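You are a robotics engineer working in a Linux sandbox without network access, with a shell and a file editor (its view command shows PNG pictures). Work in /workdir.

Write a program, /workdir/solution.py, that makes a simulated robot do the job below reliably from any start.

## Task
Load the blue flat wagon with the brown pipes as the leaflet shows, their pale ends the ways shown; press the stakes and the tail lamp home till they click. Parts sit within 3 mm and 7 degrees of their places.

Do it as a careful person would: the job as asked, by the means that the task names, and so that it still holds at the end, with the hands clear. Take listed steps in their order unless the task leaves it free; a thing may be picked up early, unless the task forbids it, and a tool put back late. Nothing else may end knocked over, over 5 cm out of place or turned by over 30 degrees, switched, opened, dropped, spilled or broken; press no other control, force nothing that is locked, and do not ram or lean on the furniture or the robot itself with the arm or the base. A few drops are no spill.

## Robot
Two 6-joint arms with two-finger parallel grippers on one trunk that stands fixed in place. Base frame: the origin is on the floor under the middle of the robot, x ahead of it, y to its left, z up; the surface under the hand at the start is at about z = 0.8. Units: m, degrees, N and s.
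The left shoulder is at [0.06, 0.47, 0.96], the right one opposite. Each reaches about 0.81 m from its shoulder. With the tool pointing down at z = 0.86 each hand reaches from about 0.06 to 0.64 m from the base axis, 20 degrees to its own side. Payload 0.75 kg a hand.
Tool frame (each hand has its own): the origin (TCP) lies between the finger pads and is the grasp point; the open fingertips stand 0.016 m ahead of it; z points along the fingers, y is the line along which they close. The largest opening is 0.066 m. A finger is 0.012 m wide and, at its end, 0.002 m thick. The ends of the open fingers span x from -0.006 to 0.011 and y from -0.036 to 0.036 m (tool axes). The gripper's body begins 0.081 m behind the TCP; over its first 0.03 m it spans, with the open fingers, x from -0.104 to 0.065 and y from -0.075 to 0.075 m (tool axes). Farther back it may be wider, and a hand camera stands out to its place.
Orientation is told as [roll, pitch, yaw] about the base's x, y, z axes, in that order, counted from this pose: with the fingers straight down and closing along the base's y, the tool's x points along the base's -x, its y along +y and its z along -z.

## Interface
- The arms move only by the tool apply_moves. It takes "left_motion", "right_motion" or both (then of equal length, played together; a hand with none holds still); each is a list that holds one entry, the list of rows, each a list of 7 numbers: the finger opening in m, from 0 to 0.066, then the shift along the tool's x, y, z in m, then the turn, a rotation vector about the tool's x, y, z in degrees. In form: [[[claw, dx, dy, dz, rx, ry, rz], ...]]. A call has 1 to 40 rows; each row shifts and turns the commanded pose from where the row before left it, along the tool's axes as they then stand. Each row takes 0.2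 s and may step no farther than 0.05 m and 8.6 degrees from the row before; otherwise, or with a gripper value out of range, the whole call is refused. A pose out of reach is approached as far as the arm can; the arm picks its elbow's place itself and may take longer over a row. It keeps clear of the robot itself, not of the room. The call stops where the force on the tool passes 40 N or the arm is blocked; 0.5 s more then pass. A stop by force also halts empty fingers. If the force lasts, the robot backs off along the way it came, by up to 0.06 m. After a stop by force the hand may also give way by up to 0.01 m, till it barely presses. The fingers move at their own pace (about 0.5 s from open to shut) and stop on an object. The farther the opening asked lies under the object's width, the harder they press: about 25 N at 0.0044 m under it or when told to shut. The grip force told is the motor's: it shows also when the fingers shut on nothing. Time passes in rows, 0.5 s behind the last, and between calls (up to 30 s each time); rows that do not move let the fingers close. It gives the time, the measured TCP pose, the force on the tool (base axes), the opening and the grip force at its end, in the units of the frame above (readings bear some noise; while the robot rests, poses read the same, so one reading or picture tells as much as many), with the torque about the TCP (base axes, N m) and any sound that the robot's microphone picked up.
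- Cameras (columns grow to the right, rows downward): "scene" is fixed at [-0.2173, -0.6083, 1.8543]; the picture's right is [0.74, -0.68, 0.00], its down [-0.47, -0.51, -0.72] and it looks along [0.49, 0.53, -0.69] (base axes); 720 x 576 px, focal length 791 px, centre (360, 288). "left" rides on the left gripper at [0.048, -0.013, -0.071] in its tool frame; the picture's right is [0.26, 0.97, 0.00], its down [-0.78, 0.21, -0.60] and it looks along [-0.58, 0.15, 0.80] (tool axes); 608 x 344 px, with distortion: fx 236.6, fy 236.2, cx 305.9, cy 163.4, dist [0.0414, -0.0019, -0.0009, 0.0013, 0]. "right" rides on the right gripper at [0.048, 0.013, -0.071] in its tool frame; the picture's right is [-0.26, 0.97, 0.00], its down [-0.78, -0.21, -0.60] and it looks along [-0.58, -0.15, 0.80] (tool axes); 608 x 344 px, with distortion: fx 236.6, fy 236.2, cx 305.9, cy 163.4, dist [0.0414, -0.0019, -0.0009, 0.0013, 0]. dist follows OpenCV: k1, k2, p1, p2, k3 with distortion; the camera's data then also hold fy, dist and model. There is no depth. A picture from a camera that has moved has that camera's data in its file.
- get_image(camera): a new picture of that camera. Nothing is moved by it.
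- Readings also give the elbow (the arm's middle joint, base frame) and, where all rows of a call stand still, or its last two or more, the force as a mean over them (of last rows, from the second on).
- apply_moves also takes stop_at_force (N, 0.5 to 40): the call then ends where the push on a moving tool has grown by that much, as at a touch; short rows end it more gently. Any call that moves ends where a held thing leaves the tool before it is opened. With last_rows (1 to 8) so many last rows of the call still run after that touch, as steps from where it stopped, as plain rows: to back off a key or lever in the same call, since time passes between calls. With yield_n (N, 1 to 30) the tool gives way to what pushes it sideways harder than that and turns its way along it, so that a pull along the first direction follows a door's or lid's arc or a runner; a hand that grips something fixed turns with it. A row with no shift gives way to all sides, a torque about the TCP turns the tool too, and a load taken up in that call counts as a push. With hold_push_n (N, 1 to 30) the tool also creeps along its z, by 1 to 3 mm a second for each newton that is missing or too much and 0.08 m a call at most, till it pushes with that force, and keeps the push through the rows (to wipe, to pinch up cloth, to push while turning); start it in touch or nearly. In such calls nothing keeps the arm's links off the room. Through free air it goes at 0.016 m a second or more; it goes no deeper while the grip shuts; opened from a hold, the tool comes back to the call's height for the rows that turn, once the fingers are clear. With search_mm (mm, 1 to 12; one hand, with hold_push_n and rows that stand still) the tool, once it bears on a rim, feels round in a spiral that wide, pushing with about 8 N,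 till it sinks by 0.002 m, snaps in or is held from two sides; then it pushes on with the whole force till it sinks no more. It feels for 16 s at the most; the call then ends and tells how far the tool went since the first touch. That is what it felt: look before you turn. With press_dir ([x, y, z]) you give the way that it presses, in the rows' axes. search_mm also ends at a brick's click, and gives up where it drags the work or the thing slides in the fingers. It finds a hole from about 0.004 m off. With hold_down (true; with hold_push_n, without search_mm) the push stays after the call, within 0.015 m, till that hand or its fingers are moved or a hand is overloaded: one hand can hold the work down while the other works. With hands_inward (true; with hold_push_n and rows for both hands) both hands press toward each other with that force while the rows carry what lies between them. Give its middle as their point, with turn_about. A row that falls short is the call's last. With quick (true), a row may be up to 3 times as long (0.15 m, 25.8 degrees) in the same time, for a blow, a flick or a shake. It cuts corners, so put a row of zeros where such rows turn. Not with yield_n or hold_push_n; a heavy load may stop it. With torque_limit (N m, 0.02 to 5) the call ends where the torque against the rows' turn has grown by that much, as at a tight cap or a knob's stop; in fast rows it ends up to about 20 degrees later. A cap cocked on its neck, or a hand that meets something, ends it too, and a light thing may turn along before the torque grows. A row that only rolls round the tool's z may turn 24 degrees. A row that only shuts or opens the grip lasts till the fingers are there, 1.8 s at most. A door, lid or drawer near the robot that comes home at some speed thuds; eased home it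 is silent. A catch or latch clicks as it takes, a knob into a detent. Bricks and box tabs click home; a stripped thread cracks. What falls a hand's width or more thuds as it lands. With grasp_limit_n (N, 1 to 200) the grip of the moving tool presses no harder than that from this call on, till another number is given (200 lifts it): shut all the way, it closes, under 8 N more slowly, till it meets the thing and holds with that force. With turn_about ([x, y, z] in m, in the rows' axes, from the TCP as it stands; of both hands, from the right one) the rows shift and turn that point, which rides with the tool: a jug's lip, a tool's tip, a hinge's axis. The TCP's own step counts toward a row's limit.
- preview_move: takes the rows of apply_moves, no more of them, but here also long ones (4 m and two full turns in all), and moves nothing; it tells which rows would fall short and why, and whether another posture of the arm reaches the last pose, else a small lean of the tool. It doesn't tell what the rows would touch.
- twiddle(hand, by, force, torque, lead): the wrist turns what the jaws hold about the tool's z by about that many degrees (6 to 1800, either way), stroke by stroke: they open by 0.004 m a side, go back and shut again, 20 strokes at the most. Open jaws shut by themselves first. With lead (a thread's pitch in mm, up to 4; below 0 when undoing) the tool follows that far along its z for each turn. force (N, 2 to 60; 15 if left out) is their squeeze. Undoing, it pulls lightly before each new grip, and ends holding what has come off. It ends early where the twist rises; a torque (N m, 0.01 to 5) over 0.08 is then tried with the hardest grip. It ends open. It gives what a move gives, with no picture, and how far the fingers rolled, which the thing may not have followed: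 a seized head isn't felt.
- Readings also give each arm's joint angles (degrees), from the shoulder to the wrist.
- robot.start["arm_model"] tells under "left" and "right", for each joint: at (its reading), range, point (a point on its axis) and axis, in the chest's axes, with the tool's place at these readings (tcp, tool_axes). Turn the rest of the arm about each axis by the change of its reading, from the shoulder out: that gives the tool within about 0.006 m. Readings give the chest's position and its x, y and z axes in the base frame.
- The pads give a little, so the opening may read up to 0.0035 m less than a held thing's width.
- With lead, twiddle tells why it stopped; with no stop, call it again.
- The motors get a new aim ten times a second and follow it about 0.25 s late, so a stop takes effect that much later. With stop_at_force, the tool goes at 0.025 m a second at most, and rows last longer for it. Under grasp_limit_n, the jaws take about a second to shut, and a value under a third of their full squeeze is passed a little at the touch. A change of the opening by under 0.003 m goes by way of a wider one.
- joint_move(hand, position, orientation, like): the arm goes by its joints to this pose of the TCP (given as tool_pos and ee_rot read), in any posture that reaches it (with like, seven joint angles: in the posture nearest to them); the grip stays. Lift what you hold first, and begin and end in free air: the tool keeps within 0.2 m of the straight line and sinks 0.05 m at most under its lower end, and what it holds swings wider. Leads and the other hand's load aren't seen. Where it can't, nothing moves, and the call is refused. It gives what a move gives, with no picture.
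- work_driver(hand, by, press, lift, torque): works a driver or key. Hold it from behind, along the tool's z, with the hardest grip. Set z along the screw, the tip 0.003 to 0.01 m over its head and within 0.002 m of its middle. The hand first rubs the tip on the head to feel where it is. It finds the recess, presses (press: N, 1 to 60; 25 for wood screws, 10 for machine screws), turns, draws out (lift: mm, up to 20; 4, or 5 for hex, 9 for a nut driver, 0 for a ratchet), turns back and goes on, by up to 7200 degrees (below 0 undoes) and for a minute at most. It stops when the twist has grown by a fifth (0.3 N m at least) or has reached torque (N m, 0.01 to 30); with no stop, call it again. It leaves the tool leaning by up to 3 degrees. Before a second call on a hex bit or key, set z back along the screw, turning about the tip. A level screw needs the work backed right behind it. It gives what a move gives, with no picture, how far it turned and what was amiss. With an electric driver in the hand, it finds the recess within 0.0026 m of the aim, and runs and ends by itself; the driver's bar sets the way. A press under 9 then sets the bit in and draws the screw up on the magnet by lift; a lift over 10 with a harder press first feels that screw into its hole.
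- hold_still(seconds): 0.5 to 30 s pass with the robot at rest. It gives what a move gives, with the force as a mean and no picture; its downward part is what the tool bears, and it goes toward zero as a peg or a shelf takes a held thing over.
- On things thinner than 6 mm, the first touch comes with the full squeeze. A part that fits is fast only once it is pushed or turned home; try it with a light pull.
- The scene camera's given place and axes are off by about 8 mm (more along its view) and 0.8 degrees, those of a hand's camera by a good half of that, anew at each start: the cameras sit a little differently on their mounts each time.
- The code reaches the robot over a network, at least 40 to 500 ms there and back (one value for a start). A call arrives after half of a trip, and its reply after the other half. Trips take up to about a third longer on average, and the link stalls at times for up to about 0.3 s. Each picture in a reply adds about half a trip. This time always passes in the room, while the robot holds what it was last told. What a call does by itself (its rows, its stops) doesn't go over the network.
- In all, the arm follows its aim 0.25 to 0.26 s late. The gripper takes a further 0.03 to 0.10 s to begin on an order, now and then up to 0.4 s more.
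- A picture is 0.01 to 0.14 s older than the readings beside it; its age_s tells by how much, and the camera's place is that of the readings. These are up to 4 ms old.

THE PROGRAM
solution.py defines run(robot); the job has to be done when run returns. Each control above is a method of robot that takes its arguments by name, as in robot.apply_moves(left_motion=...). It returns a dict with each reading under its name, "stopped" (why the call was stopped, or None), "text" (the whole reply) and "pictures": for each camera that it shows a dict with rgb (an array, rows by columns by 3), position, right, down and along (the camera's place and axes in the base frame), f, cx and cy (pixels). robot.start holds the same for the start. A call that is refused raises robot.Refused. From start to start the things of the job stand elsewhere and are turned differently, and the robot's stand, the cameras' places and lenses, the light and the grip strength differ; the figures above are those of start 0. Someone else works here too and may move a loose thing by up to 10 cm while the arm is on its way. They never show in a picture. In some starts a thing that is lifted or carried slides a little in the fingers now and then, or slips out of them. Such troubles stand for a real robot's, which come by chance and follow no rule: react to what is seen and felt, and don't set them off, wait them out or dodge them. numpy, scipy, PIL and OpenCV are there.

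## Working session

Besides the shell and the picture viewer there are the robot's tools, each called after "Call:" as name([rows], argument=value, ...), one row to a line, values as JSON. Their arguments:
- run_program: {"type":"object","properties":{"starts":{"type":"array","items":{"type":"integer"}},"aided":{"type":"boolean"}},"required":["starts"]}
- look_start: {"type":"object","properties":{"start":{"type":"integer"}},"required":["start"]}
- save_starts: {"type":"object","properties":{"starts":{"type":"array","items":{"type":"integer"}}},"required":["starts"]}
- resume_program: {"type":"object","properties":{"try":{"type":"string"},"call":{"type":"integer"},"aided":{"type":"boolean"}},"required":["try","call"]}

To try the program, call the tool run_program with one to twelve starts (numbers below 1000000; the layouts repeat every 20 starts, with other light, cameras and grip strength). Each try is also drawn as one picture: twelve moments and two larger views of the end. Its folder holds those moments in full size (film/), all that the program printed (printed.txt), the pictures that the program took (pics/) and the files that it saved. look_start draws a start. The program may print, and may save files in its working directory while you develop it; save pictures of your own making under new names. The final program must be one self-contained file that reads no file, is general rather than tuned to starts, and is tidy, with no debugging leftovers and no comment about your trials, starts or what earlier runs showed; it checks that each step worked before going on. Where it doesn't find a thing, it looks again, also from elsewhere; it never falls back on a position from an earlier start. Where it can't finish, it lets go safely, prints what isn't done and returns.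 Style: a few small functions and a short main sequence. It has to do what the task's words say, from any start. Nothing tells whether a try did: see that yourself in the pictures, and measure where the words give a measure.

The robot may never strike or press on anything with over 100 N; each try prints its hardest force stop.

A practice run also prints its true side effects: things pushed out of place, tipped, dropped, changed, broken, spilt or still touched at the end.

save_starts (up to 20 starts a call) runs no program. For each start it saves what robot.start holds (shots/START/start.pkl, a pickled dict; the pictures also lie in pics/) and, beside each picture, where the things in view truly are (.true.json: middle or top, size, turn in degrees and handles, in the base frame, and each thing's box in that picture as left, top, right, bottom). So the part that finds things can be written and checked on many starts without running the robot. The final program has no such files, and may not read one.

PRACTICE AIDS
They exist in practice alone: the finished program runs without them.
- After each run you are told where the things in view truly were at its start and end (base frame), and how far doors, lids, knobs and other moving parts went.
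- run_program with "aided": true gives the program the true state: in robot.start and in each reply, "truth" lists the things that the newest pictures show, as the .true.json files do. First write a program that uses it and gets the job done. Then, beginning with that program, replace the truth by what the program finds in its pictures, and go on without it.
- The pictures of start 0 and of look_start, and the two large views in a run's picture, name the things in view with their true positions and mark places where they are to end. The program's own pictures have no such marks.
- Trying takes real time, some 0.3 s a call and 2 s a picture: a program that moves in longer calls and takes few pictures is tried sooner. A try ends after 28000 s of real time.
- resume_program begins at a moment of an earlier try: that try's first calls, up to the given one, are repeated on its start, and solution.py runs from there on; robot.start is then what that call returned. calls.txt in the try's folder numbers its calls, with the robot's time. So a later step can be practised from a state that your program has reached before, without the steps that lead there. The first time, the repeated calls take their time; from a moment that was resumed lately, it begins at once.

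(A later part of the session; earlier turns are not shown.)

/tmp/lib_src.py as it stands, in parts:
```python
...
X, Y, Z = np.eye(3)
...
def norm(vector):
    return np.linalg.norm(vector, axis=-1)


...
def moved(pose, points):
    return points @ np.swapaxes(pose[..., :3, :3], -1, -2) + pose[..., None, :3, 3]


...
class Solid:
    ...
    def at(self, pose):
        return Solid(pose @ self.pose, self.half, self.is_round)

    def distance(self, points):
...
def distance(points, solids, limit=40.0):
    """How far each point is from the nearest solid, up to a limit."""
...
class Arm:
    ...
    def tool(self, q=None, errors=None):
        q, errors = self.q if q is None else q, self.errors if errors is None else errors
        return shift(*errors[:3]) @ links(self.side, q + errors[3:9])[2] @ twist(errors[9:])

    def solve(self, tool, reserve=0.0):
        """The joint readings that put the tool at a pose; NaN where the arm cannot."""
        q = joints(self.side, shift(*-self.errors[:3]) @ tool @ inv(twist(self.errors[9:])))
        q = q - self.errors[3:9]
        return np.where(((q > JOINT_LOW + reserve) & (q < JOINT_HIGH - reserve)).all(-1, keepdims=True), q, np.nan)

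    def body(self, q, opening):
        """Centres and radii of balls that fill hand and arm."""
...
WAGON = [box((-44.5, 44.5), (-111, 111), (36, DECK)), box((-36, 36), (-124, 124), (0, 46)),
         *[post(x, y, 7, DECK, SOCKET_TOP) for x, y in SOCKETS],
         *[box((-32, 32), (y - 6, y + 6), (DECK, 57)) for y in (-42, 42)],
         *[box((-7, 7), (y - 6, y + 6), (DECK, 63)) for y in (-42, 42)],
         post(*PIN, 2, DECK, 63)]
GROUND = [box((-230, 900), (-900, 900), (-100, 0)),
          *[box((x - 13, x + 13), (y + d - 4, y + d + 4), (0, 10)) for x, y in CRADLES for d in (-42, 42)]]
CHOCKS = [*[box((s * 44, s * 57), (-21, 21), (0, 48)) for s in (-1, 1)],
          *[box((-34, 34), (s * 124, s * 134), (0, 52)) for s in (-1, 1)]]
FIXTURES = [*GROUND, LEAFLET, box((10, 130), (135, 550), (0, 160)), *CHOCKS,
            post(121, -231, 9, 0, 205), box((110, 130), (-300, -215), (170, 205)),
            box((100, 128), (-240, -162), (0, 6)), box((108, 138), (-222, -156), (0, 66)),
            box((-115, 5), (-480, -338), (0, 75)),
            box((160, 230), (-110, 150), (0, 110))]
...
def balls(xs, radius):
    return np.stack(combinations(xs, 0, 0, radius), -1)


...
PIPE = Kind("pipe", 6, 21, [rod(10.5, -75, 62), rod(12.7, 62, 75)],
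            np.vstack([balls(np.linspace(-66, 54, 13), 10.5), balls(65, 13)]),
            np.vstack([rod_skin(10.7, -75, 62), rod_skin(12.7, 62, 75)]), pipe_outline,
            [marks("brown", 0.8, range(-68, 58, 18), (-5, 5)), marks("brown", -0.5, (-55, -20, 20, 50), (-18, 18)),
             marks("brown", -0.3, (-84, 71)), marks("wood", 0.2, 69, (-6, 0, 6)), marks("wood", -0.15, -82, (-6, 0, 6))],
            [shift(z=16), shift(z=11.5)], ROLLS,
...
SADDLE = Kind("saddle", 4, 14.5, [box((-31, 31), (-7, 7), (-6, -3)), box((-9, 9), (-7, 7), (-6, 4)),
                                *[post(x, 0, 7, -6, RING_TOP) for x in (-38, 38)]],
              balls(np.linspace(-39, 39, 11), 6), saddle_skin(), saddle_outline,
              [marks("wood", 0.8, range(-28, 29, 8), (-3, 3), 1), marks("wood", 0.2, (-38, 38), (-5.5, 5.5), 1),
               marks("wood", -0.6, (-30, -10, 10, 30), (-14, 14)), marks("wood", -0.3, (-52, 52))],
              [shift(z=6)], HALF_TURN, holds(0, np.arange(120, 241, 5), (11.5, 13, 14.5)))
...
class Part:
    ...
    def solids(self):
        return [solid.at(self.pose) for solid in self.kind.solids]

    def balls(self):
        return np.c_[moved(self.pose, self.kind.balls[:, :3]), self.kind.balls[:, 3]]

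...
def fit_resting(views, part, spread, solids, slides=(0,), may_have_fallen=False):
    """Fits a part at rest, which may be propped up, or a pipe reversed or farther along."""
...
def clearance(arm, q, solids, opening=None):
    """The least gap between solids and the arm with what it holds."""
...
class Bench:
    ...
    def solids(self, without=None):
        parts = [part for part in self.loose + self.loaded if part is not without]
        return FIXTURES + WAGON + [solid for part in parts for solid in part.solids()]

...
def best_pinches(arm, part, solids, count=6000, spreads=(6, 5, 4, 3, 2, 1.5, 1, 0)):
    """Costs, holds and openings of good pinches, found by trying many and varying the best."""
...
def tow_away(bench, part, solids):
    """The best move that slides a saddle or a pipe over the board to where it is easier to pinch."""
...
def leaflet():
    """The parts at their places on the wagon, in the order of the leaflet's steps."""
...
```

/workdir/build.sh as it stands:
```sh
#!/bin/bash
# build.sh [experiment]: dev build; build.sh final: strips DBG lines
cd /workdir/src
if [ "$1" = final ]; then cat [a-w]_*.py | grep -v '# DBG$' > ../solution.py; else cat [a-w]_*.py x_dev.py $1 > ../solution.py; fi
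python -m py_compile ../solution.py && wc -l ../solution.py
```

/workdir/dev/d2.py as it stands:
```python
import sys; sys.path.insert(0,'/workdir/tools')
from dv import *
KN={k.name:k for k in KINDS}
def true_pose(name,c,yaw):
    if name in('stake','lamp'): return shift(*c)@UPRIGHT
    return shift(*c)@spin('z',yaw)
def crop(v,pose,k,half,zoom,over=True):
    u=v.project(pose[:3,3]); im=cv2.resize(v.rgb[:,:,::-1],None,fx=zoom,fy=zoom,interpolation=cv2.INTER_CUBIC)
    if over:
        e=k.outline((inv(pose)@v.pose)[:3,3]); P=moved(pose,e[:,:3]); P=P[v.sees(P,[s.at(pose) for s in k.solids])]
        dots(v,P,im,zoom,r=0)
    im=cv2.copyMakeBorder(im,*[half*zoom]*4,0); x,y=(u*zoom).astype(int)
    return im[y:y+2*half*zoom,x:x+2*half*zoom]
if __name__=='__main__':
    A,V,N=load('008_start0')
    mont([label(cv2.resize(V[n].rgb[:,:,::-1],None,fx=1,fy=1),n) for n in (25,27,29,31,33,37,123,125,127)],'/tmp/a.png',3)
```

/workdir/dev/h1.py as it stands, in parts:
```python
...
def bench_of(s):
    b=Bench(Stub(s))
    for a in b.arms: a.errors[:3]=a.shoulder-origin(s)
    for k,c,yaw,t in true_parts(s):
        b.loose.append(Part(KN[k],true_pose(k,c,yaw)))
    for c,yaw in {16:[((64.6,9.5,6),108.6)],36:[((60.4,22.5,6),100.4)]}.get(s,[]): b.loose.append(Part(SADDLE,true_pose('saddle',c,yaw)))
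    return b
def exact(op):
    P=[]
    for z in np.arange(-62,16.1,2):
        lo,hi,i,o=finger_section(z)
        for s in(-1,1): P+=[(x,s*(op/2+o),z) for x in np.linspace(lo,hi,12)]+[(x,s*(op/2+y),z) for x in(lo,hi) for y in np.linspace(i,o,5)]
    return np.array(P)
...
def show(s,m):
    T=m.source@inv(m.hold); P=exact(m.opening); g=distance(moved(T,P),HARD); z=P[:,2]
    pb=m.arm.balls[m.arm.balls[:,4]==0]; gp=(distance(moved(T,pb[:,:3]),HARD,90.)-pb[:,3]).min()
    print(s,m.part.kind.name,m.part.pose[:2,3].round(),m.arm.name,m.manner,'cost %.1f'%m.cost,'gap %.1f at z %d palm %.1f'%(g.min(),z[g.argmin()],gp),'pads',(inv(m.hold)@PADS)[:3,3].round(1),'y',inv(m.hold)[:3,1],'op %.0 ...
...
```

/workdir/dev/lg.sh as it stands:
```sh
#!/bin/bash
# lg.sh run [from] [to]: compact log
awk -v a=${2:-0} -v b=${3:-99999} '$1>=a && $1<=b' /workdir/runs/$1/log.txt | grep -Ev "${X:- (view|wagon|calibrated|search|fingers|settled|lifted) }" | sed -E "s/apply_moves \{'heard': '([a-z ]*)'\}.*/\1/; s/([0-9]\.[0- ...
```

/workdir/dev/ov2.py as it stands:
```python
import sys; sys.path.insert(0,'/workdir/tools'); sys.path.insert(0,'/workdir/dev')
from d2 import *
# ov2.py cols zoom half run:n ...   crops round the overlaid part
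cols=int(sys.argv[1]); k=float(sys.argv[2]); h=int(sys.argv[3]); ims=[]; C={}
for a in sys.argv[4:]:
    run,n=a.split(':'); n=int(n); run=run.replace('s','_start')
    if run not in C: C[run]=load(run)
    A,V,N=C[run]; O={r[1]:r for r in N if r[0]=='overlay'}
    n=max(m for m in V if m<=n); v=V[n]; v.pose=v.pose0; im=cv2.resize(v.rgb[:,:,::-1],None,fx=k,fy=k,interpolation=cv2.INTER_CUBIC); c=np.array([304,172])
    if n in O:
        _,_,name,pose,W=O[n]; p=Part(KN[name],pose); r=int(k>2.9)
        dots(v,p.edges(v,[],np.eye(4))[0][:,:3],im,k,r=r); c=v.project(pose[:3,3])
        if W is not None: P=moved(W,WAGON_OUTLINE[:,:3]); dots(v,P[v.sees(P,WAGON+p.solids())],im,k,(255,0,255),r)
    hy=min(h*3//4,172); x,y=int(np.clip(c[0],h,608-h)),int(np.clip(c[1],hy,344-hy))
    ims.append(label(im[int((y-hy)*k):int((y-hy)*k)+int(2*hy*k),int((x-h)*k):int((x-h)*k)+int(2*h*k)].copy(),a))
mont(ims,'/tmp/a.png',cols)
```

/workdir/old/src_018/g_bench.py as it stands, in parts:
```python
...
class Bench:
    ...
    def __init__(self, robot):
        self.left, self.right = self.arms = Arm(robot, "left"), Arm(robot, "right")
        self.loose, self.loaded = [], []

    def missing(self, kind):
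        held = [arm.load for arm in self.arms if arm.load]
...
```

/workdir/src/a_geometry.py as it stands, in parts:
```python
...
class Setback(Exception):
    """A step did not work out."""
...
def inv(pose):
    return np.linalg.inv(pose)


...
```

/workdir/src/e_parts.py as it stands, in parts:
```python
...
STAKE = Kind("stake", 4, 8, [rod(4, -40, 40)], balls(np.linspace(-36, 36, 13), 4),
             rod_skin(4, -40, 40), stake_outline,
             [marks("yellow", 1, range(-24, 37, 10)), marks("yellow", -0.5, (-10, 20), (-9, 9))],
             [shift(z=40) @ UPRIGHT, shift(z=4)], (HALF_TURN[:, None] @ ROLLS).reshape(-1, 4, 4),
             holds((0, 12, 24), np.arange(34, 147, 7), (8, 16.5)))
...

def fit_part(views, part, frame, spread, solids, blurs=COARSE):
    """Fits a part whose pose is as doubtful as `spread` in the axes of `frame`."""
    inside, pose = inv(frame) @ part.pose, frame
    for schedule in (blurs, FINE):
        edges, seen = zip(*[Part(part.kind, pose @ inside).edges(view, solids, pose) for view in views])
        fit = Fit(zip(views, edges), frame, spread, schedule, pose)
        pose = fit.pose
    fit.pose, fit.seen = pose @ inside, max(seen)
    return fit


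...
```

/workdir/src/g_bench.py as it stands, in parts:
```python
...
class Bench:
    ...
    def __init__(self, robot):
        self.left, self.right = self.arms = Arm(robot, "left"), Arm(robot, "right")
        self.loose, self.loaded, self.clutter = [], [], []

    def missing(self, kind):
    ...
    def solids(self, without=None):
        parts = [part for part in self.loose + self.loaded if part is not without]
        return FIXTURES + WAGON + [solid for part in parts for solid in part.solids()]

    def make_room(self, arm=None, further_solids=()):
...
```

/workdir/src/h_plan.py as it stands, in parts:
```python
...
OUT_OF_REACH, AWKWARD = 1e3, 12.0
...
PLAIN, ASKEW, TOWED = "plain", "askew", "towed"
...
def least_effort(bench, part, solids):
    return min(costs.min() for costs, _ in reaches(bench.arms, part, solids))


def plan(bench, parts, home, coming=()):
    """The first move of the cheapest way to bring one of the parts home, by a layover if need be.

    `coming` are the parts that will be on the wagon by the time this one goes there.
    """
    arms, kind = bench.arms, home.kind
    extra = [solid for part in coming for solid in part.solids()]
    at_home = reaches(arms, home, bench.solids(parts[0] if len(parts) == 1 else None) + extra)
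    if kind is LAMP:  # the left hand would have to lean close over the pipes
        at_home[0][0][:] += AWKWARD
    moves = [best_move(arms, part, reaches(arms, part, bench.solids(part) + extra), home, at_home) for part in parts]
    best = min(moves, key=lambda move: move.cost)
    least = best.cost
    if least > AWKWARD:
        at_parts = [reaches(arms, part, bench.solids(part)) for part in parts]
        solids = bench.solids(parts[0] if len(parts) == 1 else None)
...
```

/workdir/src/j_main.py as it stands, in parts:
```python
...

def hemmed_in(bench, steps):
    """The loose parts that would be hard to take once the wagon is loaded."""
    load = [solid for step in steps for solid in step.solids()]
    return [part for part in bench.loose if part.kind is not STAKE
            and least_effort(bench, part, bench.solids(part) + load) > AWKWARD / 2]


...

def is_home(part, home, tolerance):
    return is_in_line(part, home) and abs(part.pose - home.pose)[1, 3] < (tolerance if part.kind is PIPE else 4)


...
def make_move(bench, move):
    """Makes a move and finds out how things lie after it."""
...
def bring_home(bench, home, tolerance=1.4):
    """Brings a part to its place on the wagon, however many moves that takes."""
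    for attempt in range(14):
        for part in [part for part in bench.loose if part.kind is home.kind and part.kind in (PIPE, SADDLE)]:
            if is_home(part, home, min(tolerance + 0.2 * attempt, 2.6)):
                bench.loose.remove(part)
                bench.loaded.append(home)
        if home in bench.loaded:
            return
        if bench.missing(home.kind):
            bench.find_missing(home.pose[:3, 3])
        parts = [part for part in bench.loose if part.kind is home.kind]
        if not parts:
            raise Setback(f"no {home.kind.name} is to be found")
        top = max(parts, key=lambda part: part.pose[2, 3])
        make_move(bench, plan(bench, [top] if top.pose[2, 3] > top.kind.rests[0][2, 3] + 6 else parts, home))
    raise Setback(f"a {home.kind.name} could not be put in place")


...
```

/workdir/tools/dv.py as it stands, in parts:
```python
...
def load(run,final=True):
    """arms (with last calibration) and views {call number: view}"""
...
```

```bash
cd /workdir; ls runs | grep -E "start(0|20|40|60|80|100|120|140|160|180)$" | tr '\n' ' '; echo; for r in $(ls runs | grep -E "^03[0-9]_start(60|80|100|120|160|180)$"); do echo == $r; X=" (view|wagon|follow|local|calibrated|search|fingers|first|rolls|spot|route|lower|lifted|way|found|propped|inhand|slide|inspect|before|reply) " W=150 dev/lg.sh $r 50 | awk '/plan stake/{exit} {print}' | grep -v "pinch left 1000" | tail -n 32 | cut -c1-140 | grep -A3 -E "\[5[0-9]\.[0-9]* -8|pinch right" | head -22; done
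```

```text
007_start0 008_start0 013_start20 014_start20 018_start40 019_start60 026_start80 028_start100 031_start120 038_start160 039_start180 
== 031_start120
81 pinch right 30.44 6.68 [-41.06 -73.51 9.98 33.19 16.94] 20.14 14.61 -6.43
81 plan saddle right 37.17 False [-43.81 -.63 8.74] [52.21 -83.08 5.89] [-170 20 6] [.22 -.96 .16]
89 SETBACK the place is out of reach
89 pinch right 30.86 6.48 [-40.05 -79.45 6.01 31.97 18.07] 19.88 .54 -4.5
89 plan saddle right 37.31 False [-45.47 .25 8.5] [46.67 -83.8 5.9] [-170 20 6] [.01 -.99 .11]
94 SETBACK the saddle is not where it was
143 pinch left 16.29 4.02 [-45.21 125 1.88 22.84 19.87] 19.96 -7.29 4.52
--
207 pinch right 32.53 6.99 [-40.58 -72.68 11.07 32.83 17.02] 20.23 14.99 -6.26
207 plan saddle right 39.04 False [-45.67 -1.4 7.43] [52.17 -82.88 5.94] [-114 48 6] [-.28 .94 -.21]
223 gripped 13.3 4 [.31 -.8 -.47] [8.7 4.8 -.3]
232 pinch left 27.75 7.82 [-44.76 -24.4 -10.31 -17.33 16.06] 24.6 38.13 -3.15
232 plan saddle left 33.26 False [-38.62 -3.93 6.58] [69.11 33.26 6.01] [-156 6 6] [.62 -.77 -.18]
== 038_start160
78 pinch right 11.52 2.05 [-39.34 -78.13 11.62 29.77 15.39] 21.07 9.86 1.64
78 tow right 22.58 8.71 14.32 [7.79 -4.5]
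78 plan saddle right towed 31.03 False [-41.49 2.43 8.54] [52.29 -83.01 5.8] [60.09 -87.51 5.8] [-.52 .71 -.47]
85 came 1 [.45 .2 .25] [.45 .2 .25]
86 hooked [1.75 .65 4.57] [-3.8 -3.9 2.6]
87 towed [-4.89 6.71 5.27] [-9.8 -4.4 2.5]
--
103 pinch right 26.15 6.99 [-40.47 -75.04 10.78 33.05 17.17] 20.25 15.95 -4.99
103 pinch right 8.69 1.82 [-36.76 -78.65 11.96 29.95 16.94] 21.65 12.36 6.13
103 tow right 19.77 8.84 11.2 [7.79 -4.5]
103 plan saddle right towed 28.04 False [-40.89 2.87 8.55] [57.69 -83.23 5.07] [65.49 -87.73 5.07] [.4 -.8 .46]
112 came 1 [.22 .84 -.03] [.22 .84 -.03]
113 hooked [1.31 .77 4.73] [-4.1 -4.6 2]
114 towed [-4.35 7.03 5.12] [-7.8 -4.2 4.5]
--
141 pinch right 14.54 1.84 [-37.68 -77.7 9.72 32.16 16.67] 21.07 11.81 1.04
141 pinch right 6.49 .36 [-34.77 89.58 -9.6 -33.21 16.73] 20.66 .73 26.74
141 tow right 14.95 7.44 9.04 [15.59 9]
141 plan saddle right askew 23.3 False [-42.35 -.39 7.31] [61.32 -84.57 4.91] [-100 48 6] [.2 -.97 .15]
151 came 1 [.09 .62 -.39] [.09 .62 -.39]
== 039_start180
178 pinch right 4.34 .52 [-36.94 86.65 -13.23 -29.77 15.16] 20.83 5.19 36.39
178 tow right 9.42 4.69 7.6 [27.71 16]
178 plan saddle right towed 20.3 False [-40.31 .48 13.32] [52.84 -95.22 6.48] [80.56 -79.22 6.48] [.77 .61 .18]
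183 SETBACK the saddle is not where it was
193 pinch right 35.13 6.59 [-41.24 -73.16 9.4 32.36 16.89] 20.12 14.9 -6.59
193 pinch right 11.12 1.85 [-39.7 -78.6 11.21 29.69 15.25] 20.75 9.49 2.14
193 tow right 24.88 11.52 15.6 [7.79 -4.5]
193 plan saddle right towed 35.12 False [-41.15 2.59 12.54] [52.36 -82.63 6.02] [60.16 -87.13 6.02] [.37 -.82 .44]
205 came 5 [-2.09 1.57 .41] [-2.02 1.35 .42]
206 hooked [2.53 -.97 .73] [4 .6 5.9]
207 towed [-1.76 2.29 2.08] [-7.4 -4.6 1.6]
210 pinch right 26.93 6.09 [-41.54 -76.35 8.62 31.16 16.68] 19.91 11.64 -6.41
210 pinch right 7.65 1.05 [-37.71 -79.49 11.91 28.83 15.69] 20.95 8.45 5.58
210 tow right 17.69 7.68 11.98 [7.79 -4.5]
210 plan saddle right towed 27.66 False [-41.83 .32 12.75] [54.04 -85.27 5.71] [61.83 -89.77 5.71] [.63 .72 .28]
220 came 2 [.63 -.51 .83] [.63 -.51 .83]
221 hooked [.96 .66 -.45] [-3.4 -1.4 .9]
222 towed [-1.42 2.65 .36] [-6.3 -3.8 1.6]
225 pinch right 15.28 1.81 [-39.62 -77.8 10.04 30.46 15.36] 20.69 9.53 -1.05
225 pinch right 5.03 .75 [-34.12 -76.96 14.27 29.34 16.39] 21.47 10.23 7.23
225 tow right 12.71 6.52 9.56 [7.79 -4.5]
225 plan saddle right towed 24.08 False [-39.5 .55 13.5] [57.7 -86.35 5.76] [65.5 -90.85 5.76] [.52 .85 .04]
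```

```bash
cd /workdir; cat > dev/h8.py <<'EOF'
import sys; sys.path.insert(0,'/workdir/tools'); sys.path.insert(0,'/workdir/dev')
from h1 import *
run=sys.argv[1]; A,V,N=load(run); b=bench_of(0); arm=A['right']
pipes=[s for p in b.loose if p.kind is PIPE for s in p.solids()]
groups=dict(wagon=WAGON,chock=CHOCKS,pipes=pipes,ground=GROUND,other=[s for s in FIXTURES if s not in CHOCKS+GROUND])
last=None; n=0
for r in N:
    if r[0]=='view': n=r[2]['n']
    if r[0]=='follow' and r[1]=='right': last=r
    if r[0] in('blocked','towed','gripped','hooked') and last:
        q=last[4]; T=arm.tool(q); c,rad=arm.body(q,0.3); P=exact(0.3); out=[]
        for g,S in groups.items():
            d=distance(c,S,80.)-rad; k=d.argmin(); e=distance(moved(T,P),S,80.)
            out.append('%s %.0f@%s/%.0f@%d'%(g,d[k],(arm.balls[k,:3].round().astype(int).tolist() if k<len(arm.balls) else 'arm'),e.min(),P[e.argmin(),2]))
        print(n,r[0],moved(T,16*Z[None])[0].round(),T[:3,2].round(2),q.round(),'\n    ','; '.join(out)); last=None
EOF
python dev/h8.py 039_start180 | head -30;  X=" (view|wagon|follow|local|calibrated|search|fingers|pinch|first|rolls|spot|route|lower|lifted|way|propped|tow) " W=130 dev/lg.sh 039_start180 194 | head -50
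```

```text
61 hooked [-221. -493.  263.] [ 0.03  0.01 -1.  ] [ 18. -26. 109.  -0.  97.  18.] 
     wagon 38@arm/80@-62; chock 38@arm/80@-62; pipes 38@arm/80@-62; ground 38@arm/80@-62; other 38@arm/80@-62
84 blocked [  51. -120.   17.] [ 0.04  0.63 -0.77] [  33.   56.   49.   38.   57. -121.] 
     wagon 7@[-3, 5, 2]/8@4; chock 2@[-6, 8, -11]/3@-6; pipes 9@[10, 8, -11]/11@-10; ground 13@[8, 1, 15]/13@16; other 9@[55, 13, -77]/23@-58
102 blocked [-222. -494.  261.] [ 0.03  0.01 -1.  ] [ 18. -26. 110.  -0.  96.  18.] 
     wagon 38@arm/80@-62; chock 38@arm/80@-62; pipes 38@arm/80@-62; ground 38@arm/80@-62; other 38@arm/80@-62
146 gripped [-223. -492.  262.] [ 0.02  0.01 -1.  ] [ 19. -26. 109.  -0.  97.  19.] 
     wagon 38@arm/80@-62; chock 38@arm/80@-62; pipes 38@arm/80@-62; ground 38@arm/80@-62; other 38@arm/80@-62
168 blocked [  52. -119.   17.] [ 0.05  0.66 -0.75] [  33.   55.   53.   42.   54. -125.] 
     wagon 7@[-3, 5, 2]/8@4; chock 2@[-6, 8, -11]/3@-6; pipes 9@[10, 8, -11]/10@-10; ground 13@[8, 1, 15]/12@16; other 10@[55, 13, -77]/23@-60
195 hooked [  56. -122.   12.] [ 0.09  0.66 -0.75] [33. 54. 56. 42. 50. 70.] 
     wagon 6@[9, -6, -4]/6@0; chock 1@[12, -10, -19]/1@-10; pipes 7@[-8, 10, -19]/7@-14; ground 10@[0, -1, 15]/10@16; other 2@[-82, 0, -108]/26@-62
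195 towed [  60. -123.   13.] [ 0.09  0.65 -0.75] [32. 55. 54. 40. 51. 71.] 
     wagon 10@[9, -6, -4]/9@-2; chock 4@[12, -10, -19]/5@-12; pipes 6@[-6, -8, -11]/6@-12; ground 12@[0, -1, 15]/11@16; other -0@[-82, 0, -108]/23@-62
215 hooked [  60. -120.   15.] [ 0.28  0.66 -0.7 ] [ 35.  49.  68.  48.  33. -42.] 
     wagon 8@[2, 8, -11]/8@-12; chock 2@[10, 8, -11]/1@-12; pipes 6@[15, 11, -28]/7@-10; ground 9@[8, -1, 15]/9@16; other 8@[-12, -60, -92]/35@-30
215 towed [  66. -122.   16.] [ 0.27  0.67 -0.7 ] [ 34.  49.  66.  47.  35. -42.] 
     wagon 13@[10, 8, -11]/13@-12; chock 7@[12, 10, -19]/7@-12; pipes 2@[10, -8, -11]/2@-8; ground 10@[8, -1, 15]/10@16; other 1@[-12, -60, -92]/29@-30
230 hooked [  63. -118.   13.] [ 0.24  0.51 -0.83] [ 37.  53.  55.  22.  46. -33.] 
     wagon 6@[2, 10, -19]/5@-22; chock 0@[2, 11, -28]/0@-30; pipes 6@[10, -8, -11]/5@-10; ground 9@[8, -1, 15]/9@16; other 11@[16, -60, -92]/35@-42
230 towed [  69. -121.   14.] [ 0.24  0.51 -0.83] [ 36.  54.  53.  22.  47. -34.] 
     wagon 12@[2, 11, -28]/11@-22; chock 7@[2, 11, -28]/6@-30; pipes 3@[10, -8, -11]/2@-10; ground 10@[8, -1, 15]/10@16; other 5@[16, -60, -92]/29@-40
246 gripped [  63. -128.    4.] [ 0.04  0.53 -0.85] [ 33.  62.  37.  28.  64. 102.] 
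     wagon 12@[15, -11, -28]/13@-18; chock 7@[15, -11, -28]/5@-30; pipes -1@[-8, 10, -19]/-1@-14; ground 3@[0, -1, 15]/3@16; other 10@[-12, 36, -92]/18@-62
195 before saddle [-.13 -.12 -.13] .65 1
205 came 5 [-2.09 1.57 .41] [-2.02 1.35 .42]
206 hooked [2.53 -.97 .73] [4 .6 5.9]
207 towed [-1.76 2.29 2.08] [-7.4 -4.6 1.6]
210 inspect right saddle [-6.12 1.85 -.31] [-.15 -0 .03] .37 .33
210 plan saddle right towed 27.66 False [-41.83 .32 12.75] [54.04 -85.27 5.71] [61.83 -89.77 5.71] [.63 .72 .28]
215 before saddle [-.17 -.25 .66] .61 1
220 came 2 [.63 -.51 .83] [.63 -.51 .83]
221 hooked [.96 .66 -.45] [-3.4 -1.4 .9]
222 towed [-1.42 2.65 .36] [-6.3 -3.8 1.6]
225 inspect right saddle [-4.13 3.42 .05] [-.7 -.03 .33] .68 1
225 plan saddle right towed 24.08 False [-39.5 .55 13.5] [57.7 -86.35 5.76] [65.5 -90.85 5.76] [.52 .85 .04]
230 before saddle [.54 .29 .37] .62 1
234 came 1 [.05 -.18 .09] [.05 -.18 .09]
235 hooked [.11 .71 -1.3] [1.5 1.3 4.4]
236 towed [-1.28 2.97 -.31] [-6.6 -3.5 2.4]
240 inspect right saddle [-6.6 3.31 -.14] [-1.31 -.08 .01] .71 1
240 plan saddle right askew 21.68 False [-41.39 .15 7.13] [58.9 -87.55 5.62] [-100 48 6] [.14 -.97 .18]
246 before saddle [.07 .03 -.21] .71 1
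250 came 1 [-.31 .33 -.45] [-.31 .33 -.45]
251 gripped 13.6 [.73 .07 .58] [-4.5 -3.5 1.2]
261 inspect right saddle [.91 1.95 -.37] [.75 -1.34 -.01] .7 .81
```

```bash
cd /workdir; cat > dev/h9.py <<'EOF'
import sys; sys.path.insert(0,'/workdir/tools'); sys.path.insert(0,'/workdir/dev')
from h1 import *
dv.note=lambda k,*a: print('   ',k,a[0],np.round(a[1:4],1),a[4]) if k=='tow' else print('   ',a[0],'cost %.1f doubt %.1f'%a[1:3],a[3].round(1),'skew %.0f over %.0f'%a[5:7],flush=True) if k=='pinch' else None
b=bench_of(0); steps=leaflet()
p=[p for p in b.loose if p.kind is SADDLE and abs(p.pose[1,3]+83)<5][0]; print(p.pose.round(2))
best_pinches(b.right,p,b.solids(p))
b.loose=[q for q in b.loose if not(q.kind is PIPE and q.pose[0,3]>50)]
best_pinches(b.right,p,b.solids(p))
b.loose=[q for q in b.loose if not(q.kind is PIPE and q.pose[0,3]>0)]; b.loaded=steps[:6]
best_pinches(b.right,p,b.solids(p))
m=tow_away(b,p,b.solids(p)); show(0,m)
EOF
time python dev/h9.py; python dev/ov2.py 3 2 130 039s180:84 039s180:94 039s180:195 039s180:215 039s180:246 039s180:261
```

```text
[[ -0.03  -1.     0.    52.  ]
 [  1.    -0.03   0.   -84.  ]
 [  0.     0.     1.     6.  ]
 [  0.     0.     0.     1.  ]]
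    right cost 31.3 doubt 7.9 [-40.7 -70.5  12.8  32.8  16.9] skew 17 over -6
    right cost 30.8 doubt 7.8 [-40.4 -70.7  12.6  34.6  17. ] skew 17 over -6
    right cost 27.9 doubt 5.5 [-41.  -70.6  12.   33.9  15.3] skew 17 over -6
    tow right [23.1  5.5 17.6] [-4.23 -7.95]
    tow right [14.2  5.3  8.8] [ 0.31 -8.99]
    tow right [12.1  5.5  6.6] [ -8.45 -15.89]
    tow right [8.2 5.5 2.7] [  0.63 -17.99]
    tow right [7.  5.6 1.4] [  1.12 -31.98]
0 saddle [ 52. -84.] right towed cost 11.0 gap 1.0 at z -10 palm 33.3 pads [-41.9   0.2  12.7] y [0.56 0.79 0.26] op 0 to [  53. -116.]
real	1m3.544s
user	1m18.203s
sys	0m2.425s
```

View /tmp/a.png

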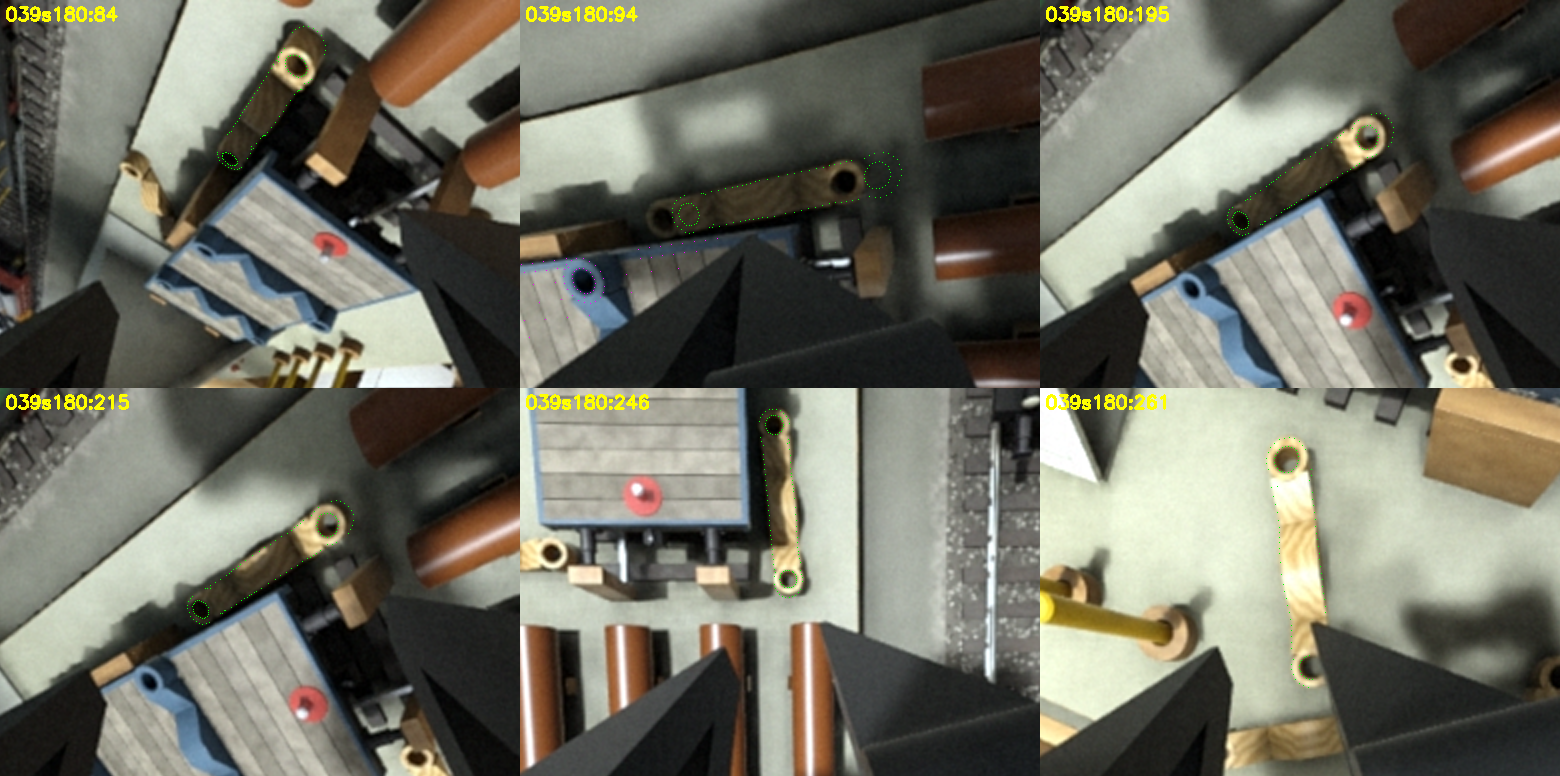

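```bash
cd /workdir; python - <<'EOF'
import sys; sys.path.insert(0,'/workdir/tools'); from ed import *
cut('j_main.py','def hemmed_in(','def is_home(','''def solids_of(parts):
    return [solid for part in parts for solid in part.solids()]


def hemmed_in(bench, steps):
    """The loose parts that would be hard to take once the wagon is loaded."""
    return [part for part in bench.loose if part.kind is not STAKE
            and least_effort(bench, part, bench.solids(part) + solids_of(steps)) > AWKWARD / 2]


def can_wait(move, coming):
    """Whether a part can as well be towed later, when fewer things lie around it."""
    q = move.arm.solve(move.source @ inv(move.hold))
    return move.manner is TOWED and clearance(move.arm, q, solids_of(coming), move.opening) > 20


def clear_away(bench, steps):
    """Moves parts that the load would hem in into the open."""
    staying = []
    for _ in range(16):
        part = next((part for part in hemmed_in(bench, steps) if part not in staying), None)
        if not part:
            break
        staying.append(part)
        last = max(index for index, step in enumerate(steps) if step.kind is part.kind)
        with contextlib.suppress(Setback):
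            move = plan(bench, [part], steps[last], steps[:last])
            if can_wait(move, steps[:last]):
                bench.waiting.append(part)
            elif move.target is not steps[last] and move.cost < 4 * AWKWARD:
                staying.remove(part)
                make_move(bench, move)


def candidates(bench, kind):
    """The parts to choose from: one that lies on something goes first, then pipes that hem in a part."""
    parts = [part for part in bench.loose if part.kind is kind]
    if not parts:
        raise Setback(f"no {kind.name} is to be found")
    top = max(parts, key=lambda part: part.pose[2, 3])
    if top.pose[2, 3] > kind.rests[0][2, 3] + 6:
        return [top]
    waiting = solids_of(part for part in bench.waiting if part.kind is not kind)
    return [part for part in parts if kind is PIPE and distance(part.balls()[:, :3], waiting).min() < 45] or parts


''')
sub('j_main.py','''        parts = [part for part in bench.loose if part.kind is home.kind]
        if not parts:
            raise Setback(f"no {home.kind.name} is to be found")
        top = max(parts, key=lambda part: part.pose[2, 3])
        make_move(bench, plan(bench, [top] if top.pose[2, 3] > top.kind.rests[0][2, 3] + 6 else parts, home))
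''','''        make_move(bench, plan(bench, candidates(bench, home.kind), home))
''')
cut('j_main.py','def solids_of(','def hemmed_in(','')
sub('e_parts.py','def fit_part(','''def solids_of(parts):
    return [solid for part in parts for solid in part.solids()]


def fit_part(''')
sub('g_bench.py','''        parts = [part for part in self.loose + self.loaded if part is not without]
        return FIXTURES + WAGON + [solid for part in parts for solid in part.solids()]
''','''        return FIXTURES + WAGON + solids_of(part for part in self.loose + self.loaded if part is not without)
''')
sub('g_bench.py','''        self.loose, self.loaded, self.clutter = [], [], []
''','''        self.loose, self.loaded = [], []
        self.waiting, self.clutter = [], []  # hemmed-in parts left for later; places found to be taken
''')
sub('h_plan.py','''    arms, kind = bench.arms, home.kind
    extra = [solid for part in coming for solid in part.solids()]
''','''    arms, kind, extra = bench.arms, home.kind, solids_of(coming)
''')
EOF
./build.sh; grep -n "def distance" -A14 src/a_geometry.py; cat > dev/h9.py <<'EOF'
import sys; sys.path.insert(0,'/workdir/tools'); sys.path.insert(0,'/workdir/dev')
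from h1 import *
b=bench_of(0); steps=leaflet()
p=[p for p in b.loose if p.kind is SADDLE and abs(p.pose[1,3]+83)<5][0]
last=max(i for i,st in enumerate(steps) if st.kind is p.kind)
m=plan(b,[p],steps[last],steps[:last]); show(0,m); print(can_wait(m,steps[:last]), clearance(m.arm,m.arm.solve(m.source@inv(m.hold)),solids_of(steps[:last]),0.3))
print(len(candidates(b,PIPE))); b.waiting=[p]; print([q.pose[:2,3] for q in candidates(b,PIPE)], len(candidates(b,SADDLE)))
b.loaded=steps[:4]; show(0,plan(b,candidates(b,PIPE),steps[4]))
EOF
python dev/h9.py;  X=" (view|wagon|follow|local|calibrated|search|fingers|pinch|first|rolls|spot|route|lifted|way|propped|tow|found|inhand|came|gripped|before|lower|reply) " W=130 dev/lg.sh 036_start135 | grep -E "pipe|slide" | tail -32
```

```text
2075 ../solution.py
92:    def distance(self, points):
93-        local = np.abs((points - self.pose[:3, 3]) @ self.pose[:3, :3])
94-        if self.is_round:
95-            over = np.stack([norm(local[..., :2]), local[..., 2]], -1) - self.half[1:]
96-        else:
97-            over = local - self.half
98-        return norm(np.maximum(over, 0)) + np.minimum(over.max(-1), 0)
99-
100-
101-def box(*spans):
102-    spans = np.array(spans, float)
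103-    return Solid(shift(*spans.mean(1)), np.abs(spans[:, 1] - spans[:, 0]) / 2)
104-
105-
106-def post(x, y, radius, low, high):
--
110:def distance(points, solids, limit=40.0):
111-    """How far each point is from the nearest solid, up to a limit."""
112-    flat = points.reshape(-1, 3)
113-    result = np.full(len(flat), limit)
114-    x, y, z = np.ascontiguousarray(flat.T)
115-    for solid in solids:
116-        (cx, cy, cz), (rx, ry, rz) = solid.pose[:3, 3], solid.extent + limit
117-        near = np.flatnonzero((abs(z - cz) < rz) & (abs(y - cy) < ry) & (abs(x - cx) < rx))
118-        if len(near):
119-            result[near] = np.minimum(result[near], solid.distance(flat[near]))
120-    return result.reshape(points.shape[:-1])
121-
122-
0 saddle [ 52. -84.] right towed cost 18.7 gap 0.4 at z -6 palm 48.1 pads [-41.3   2.5  12.6] y [-0.53  0.71 -0.47] op 0 to [ 62. -99.]
True 28.0
6
[array([-162., -226.]), array([-115., -226.]), array([ -68., -226.]), array([ -21., -226.]), array([  26., -226.]), array([  73., -226.])] 4
0 pipe [-162. -226.] left plain cost 7.5 gap 40.0 at z -62 palm 51.0 pads [23.6  0.   3.8] y [-0.  1. -0.] op 30 to [19.  0.]
141 plan pipe left 4.91 True [11.31 0 3.94] [-162.84 -225.03 17.57] [19 0 67.6] [-0 1 -0]
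159 slide .69 [-.08 -.04 .73] [7.2 -5.3 .1]
164 inspect left pipe [-.51 .33 .14] [-.08 0 .08] .72 1
164 plan pipe left 3.2 True [-66 0 -0] [-115.65 -225.15 17.49] [-19 0 67.6] [-0 1 -0]
180 slide .75 [.91 -.37 .11] [6 -4 -.9]
185 inspect left pipe [.36 .19 .09] [.13 0 .16] .74 1
225 plan pipe left 7.42 True [23.63 0 -3.76] [-68.5 -225.27 17.42] [19 0 94.2] [0 1 0]
249 plan pipe left 7.42 True [-.69 0 3.94] [-60.06 -230.06 17.58] [19 0 94.2] [-0 1 -0]
270 inspect left pipe [.18 -1.09 -.15] [.1 -0 .47] .75 .65
270 plan pipe left 6.79 True [-13.37 0 -3.76] [-21.73 -225.29 16.26] [-19 0 94.2] [0 1 0]
287 slide -1.77 [-.22 -.73 .36] [-5.7 6.2 .3]
288 slide -1.77 [.08 .96 -1.02] [-3.7 3.3 -1.6]
289 slide -1.77 [-.71 -1.02 .48] [3.5 -4.5 -.9]
290 slide -1.77 [-.21 -.72 .58] [-4.9 5.8 .5]
291 slide -1.77 [-.31 .28 .68] [-4.5 5.6 .6]
296 inspect left pipe [.4 .47 -.01] [-.12 -0 .44] .73 .59
337 plan pipe right 6.38 False [0 0 0] [25.49 -225.05 16.54] [-162 -224 16] [0 1 0]
356 inspect right pipe [-.95 1.2 .75] [.27 0 -.06] .75 1
356 plan pipe left 1.46 True [-0 0 0] [-162.95 -222.8 16.75] [19 0 120.8] [-0 1 -0]
374 slide .51 [.2 .31 .7] [.8 -1.4 -1.3]
379 inspect left pipe [.17 1.43 .5] [-.19 0 -.23] .73 1
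379 plan pipe right 7.76 False [.69 0 -3.94] [72.38 -225.21 16.2] [-162 -224 16] [0 1 0]
399 inspect right pipe [-.84 -.67 .64] [.25 0 -.16] .75 1
399 plan pipe left 1.45 True [-0 0 0] [-162.84 -224.67 16.64] [-19 0 120.8] [-0 1 -0]
423 inspect left pipe [.77 1.07 .15] [-.03 0 .27] .68 .86
463 inspect left pipe [.13 1.33 .7] [-.59 0 -.35] .73 .69
465 inspect left pipe [1.26 .66 .68] [-.32 0 -.43] .74 .69
```

```bash
cd /workdir; sed -i 's/distance(part.balls()\[:, :3\], waiting).min() < 45\]/distance(part.balls()[:, :3], waiting, 60.0).min() < 50]/' src/j_main.py; ./build.sh; ls runs/036_start135; X=" (view|wagon|follow|local|calibrated|search|fingers|pinch|first|rolls|spot|route|lifted|way|propped|tow|found) " W=150 dev/lg.sh 036_start135 225 272; python dev/ov2.py 2 2.6 150 036s135:270 036s135:296 036s135:463 036s135:465
```

```text
2075 ../solution.py
calls.txt
film
film.png
log.txt
notes.pkl
pics
printed.txt
solution.py
225 inspect left saddle [.41 .54 -.91] [-0 .04 -.16] .63 .82
225 plan pipe left 7.42 True [23.63 0 -3.76] [-68.5 -225.27 17.42] [19 0 94.2] [0 1 0]
228 before pipe [1.58 -.1 -.02] .74 1
234 gripped 21 2 [1 -.79 1.26] [-1.7 .9 1]
236 reply apply_moves {'stopped': 'stopped in row 1 (left hand): the held thing left the tool; the commanded pose is now the measured one', 'stopped i
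240 SETBACK the left arm was stopped (stopped in row 1 (left hand): the held thing left the tool; the commanded pose is now the measured one)
249 plan pipe left 7.42 True [-.69 0 3.94] [-60.06 -230.06 17.58] [19 0 94.2] [-0 1 -0]
253 before pipe [3.95 -2.26 .44] .68 .76
257 gripped 21 0 [.11 .19 1.04] [-2.4 5.3 1.8]
261 inhand [-.23 -2.53 2.65] .67 42.57 23.37 slid [-1.34 -2.33 3.11] .67 46.12 25.42
262 lower [20] [.11 -.11 19.07] [-1.1 1.3 .3]
263 inhand [-.29 -2.45 2.63] .66 41.95 22.75 slid [-2.54 -1.57 3.17] .65 46.35 25.05
264 lower [6] [-1.11 1.58 1.97] [-6.8 5.9 -.7]
265 lower [-.5] [.44 -.23 1.45] [6.6 -4.9 -.4]
270 inspect left pipe [.18 -1.09 -.15] [.1 -0 .47] .75 .65
270 plan pipe left 6.79 True [-13.37 0 -3.76] [-21.73 -225.29 16.26] [-19 0 94.2] [0 1 0]
```

View /tmp/a.png

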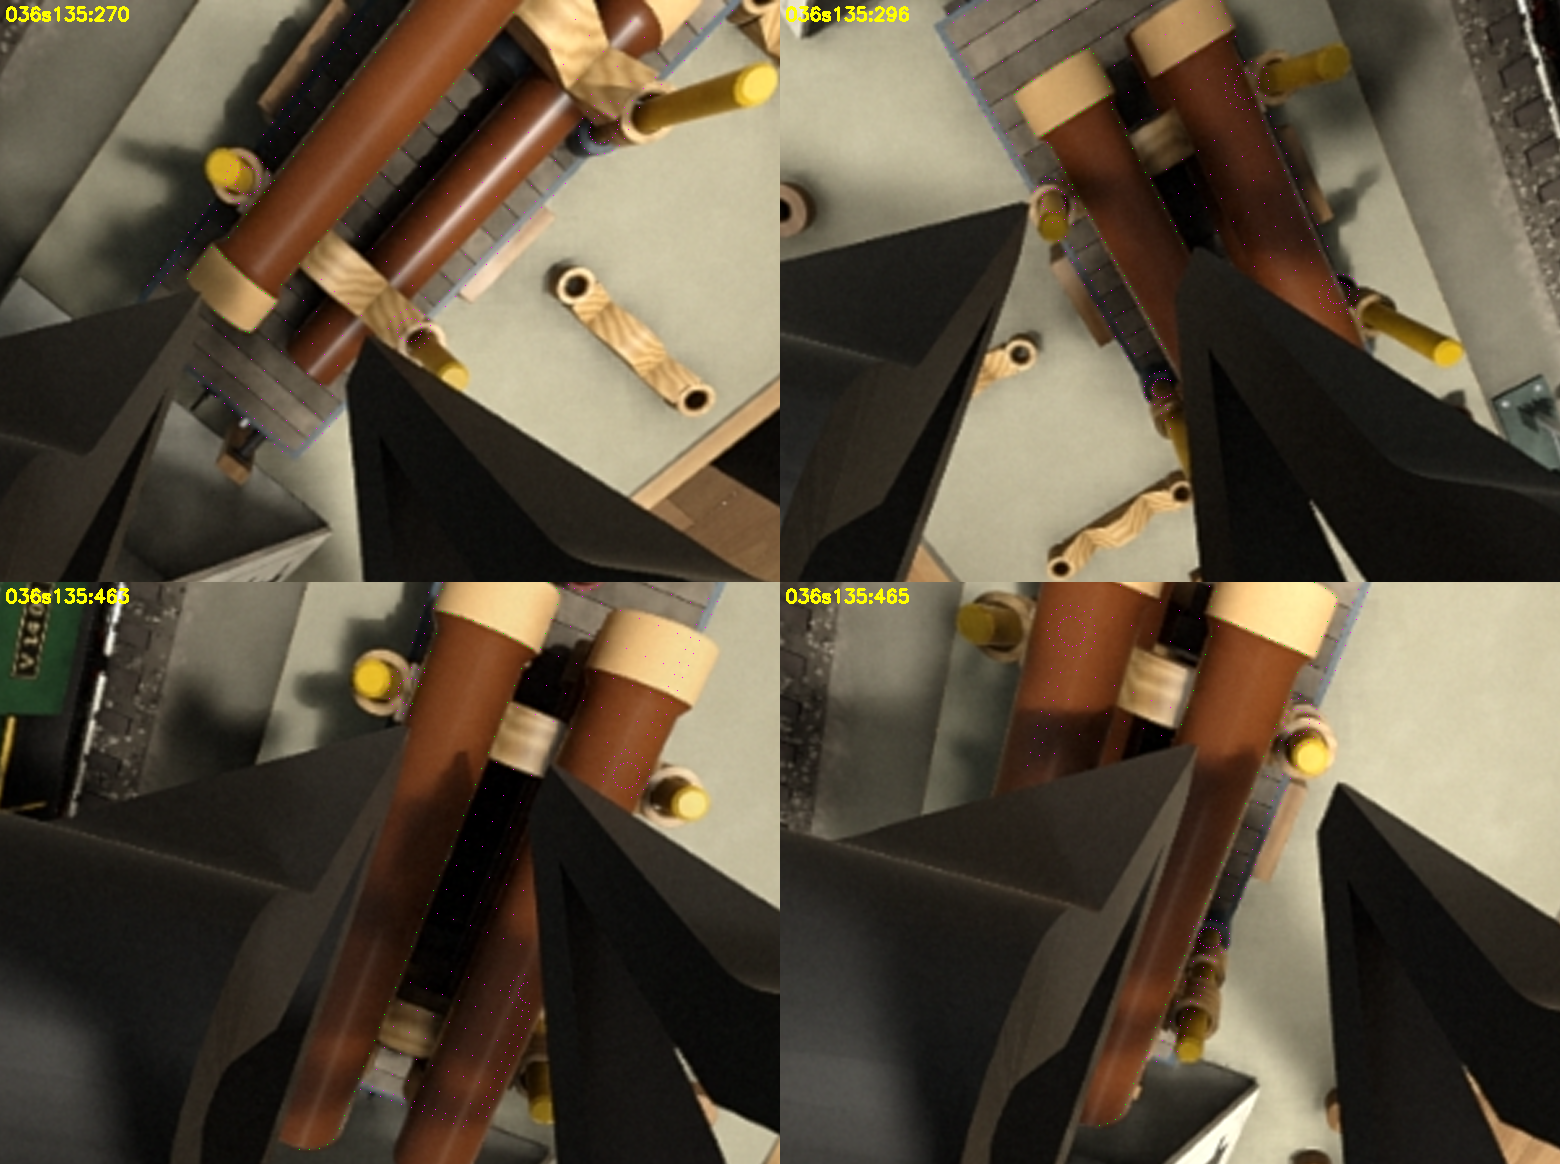

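```bash
cd /workdir; cat > dev/h10.py <<'EOF'
import sys,glob; sys.path.insert(0,'/workdir/tools'); sys.path.insert(0,'/workdir/dev')
from d2 import *
steps=leaflet()
for run in sorted(glob.glob('runs/036_*')):
    run=run[5:]; A,V,N=load(run); seen={}; out=[]
    for i,r in enumerate(N):
        if r[0]=='inspect' and r[2]=='pipe':
            o=N[i+1]; v=V[o[1]]; v.pose=v.pose0; W=o[4]; P=inv(W)@o[3]
            if P[2,3]<60 or abs(P[0,3])>30: continue
            k=min((j for j,s in enumerate(steps) if s.kind is PIPE),key=lambda j:norm((steps[j].pose-P)[:3,3]))
            seen[k]=P[1,3]
            if k in(5,9,13) and k-1 in seen:
                sol=[s.at(W) for s in FIXTURES+WAGON+solids_of(steps[:k-1]+[steps[k]])]
                f=fit_resting([v],Part(PIPE,W@steps[k-1].pose),(2,2.5,1,1,1,2),sol,range(-6,7,6))
                out.append('%d: first %.1f -> %.1f (sh %.2f seen %.2f), second %.1f'%(k,seen[k-1],(inv(W)@f.pose)[1,3],f.share,f.seen,seen[k]))
    print(run[-3:],' | '.join(o for o in out if not o.startswith('13')),flush=True)
EOF
time python dev/h10.py
```

```text
126 5: first -1.0 -> -0.9 (sh 0.75 seen 0.78), second 0.3 | 9: first -0.9 -> -6.0 (sh 0.53 seen 0.33), second 4.0 | 9: first -0.9 -> -0.4 (sh 0.67 seen 0.76), second 0.7
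127 5: first -0.1 -> 0.1 (sh 0.74 seen 0.77), second -0.9 | 9: first 1.1 -> -6.0 (sh 0.68 seen 0.32), second 3.8 | 9: first 1.1 -> 1.4 (sh 0.69 seen 0.59), second 2.2 | 9: first 1.1 -> 1.4 (sh 0.68 seen 0.59), second -0.8
129 5: first -0.3 -> -0.3 (sh 0.75 seen 0.63), second -2.8 | 5: first -0.3 -> -0.2 (sh 0.74 seen 0.58), second -0.8 | 9: first 0.2 -> 0.2 (sh 0.63 seen 0.95), second 0.8
130 5: first 1.2 -> 1.4 (sh 0.75 seen 0.62), second 0.5 | 9: first 0.8 -> 0.8 (sh 0.68 seen 0.86), second 1.6
132 5: first 0.1 -> 0.3 (sh 0.75 seen 0.79), second -0.5 | 9: first 0.6 -> 0.6 (sh 0.61 seen 0.45), second -3.0 | 9: first 0.6 -> 0.6 (sh 0.63 seen 0.82), second -0.0
133 
134 5: first -0.7 -> -0.9 (sh 0.74 seen 0.56), second 14.7 | 5: first -0.7 -> -0.8 (sh 0.74 seen 0.54), second 2.6 | 5: first -0.7 -> -0.8 (sh 0.74 seen 0.55), second -0.2 | 9: first -0.6 -> -0.3 (sh 0.60 seen 0.58), second 0.9
135 5: first 0.3 -> 0.4 (sh 0.75 seen 0.64), second 0.2 | 9: first -1.1 -> -1.8 (sh 0.66 seen 0.66), second 0.5
136 5: first -0.3 -> -0.2 (sh 0.74 seen 0.66), second -0.2 | 9: first 1.6 -> 1.6 (sh 0.65 seen 0.85), second 0.3
137 5: first 0.8 -> 0.9 (sh 0.75 seen 0.57), second 0.6 | 9: first -0.4 -> -0.3 (sh 0.68 seen 0.50), second 0.0
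138 5: first 1.0 -> 1.2 (sh 0.75 seen 0.62), second 0.3 | 9: first -0.2 -> -0.1 (sh 0.63 seen 0.49), second 2.2 | 9: first -0.2 -> -0.2 (sh 0.67 seen 0.71), second 0.3
139 5: first 0.0 -> -0.1 (sh 0.75 seen 0.55), second 0.1 | 9: first 0.9 -> 0.7 (sh 0.68 seen 0.90), second -1.0
real	0m9.405s
user	0m8.575s
sys	0m0.971s
```

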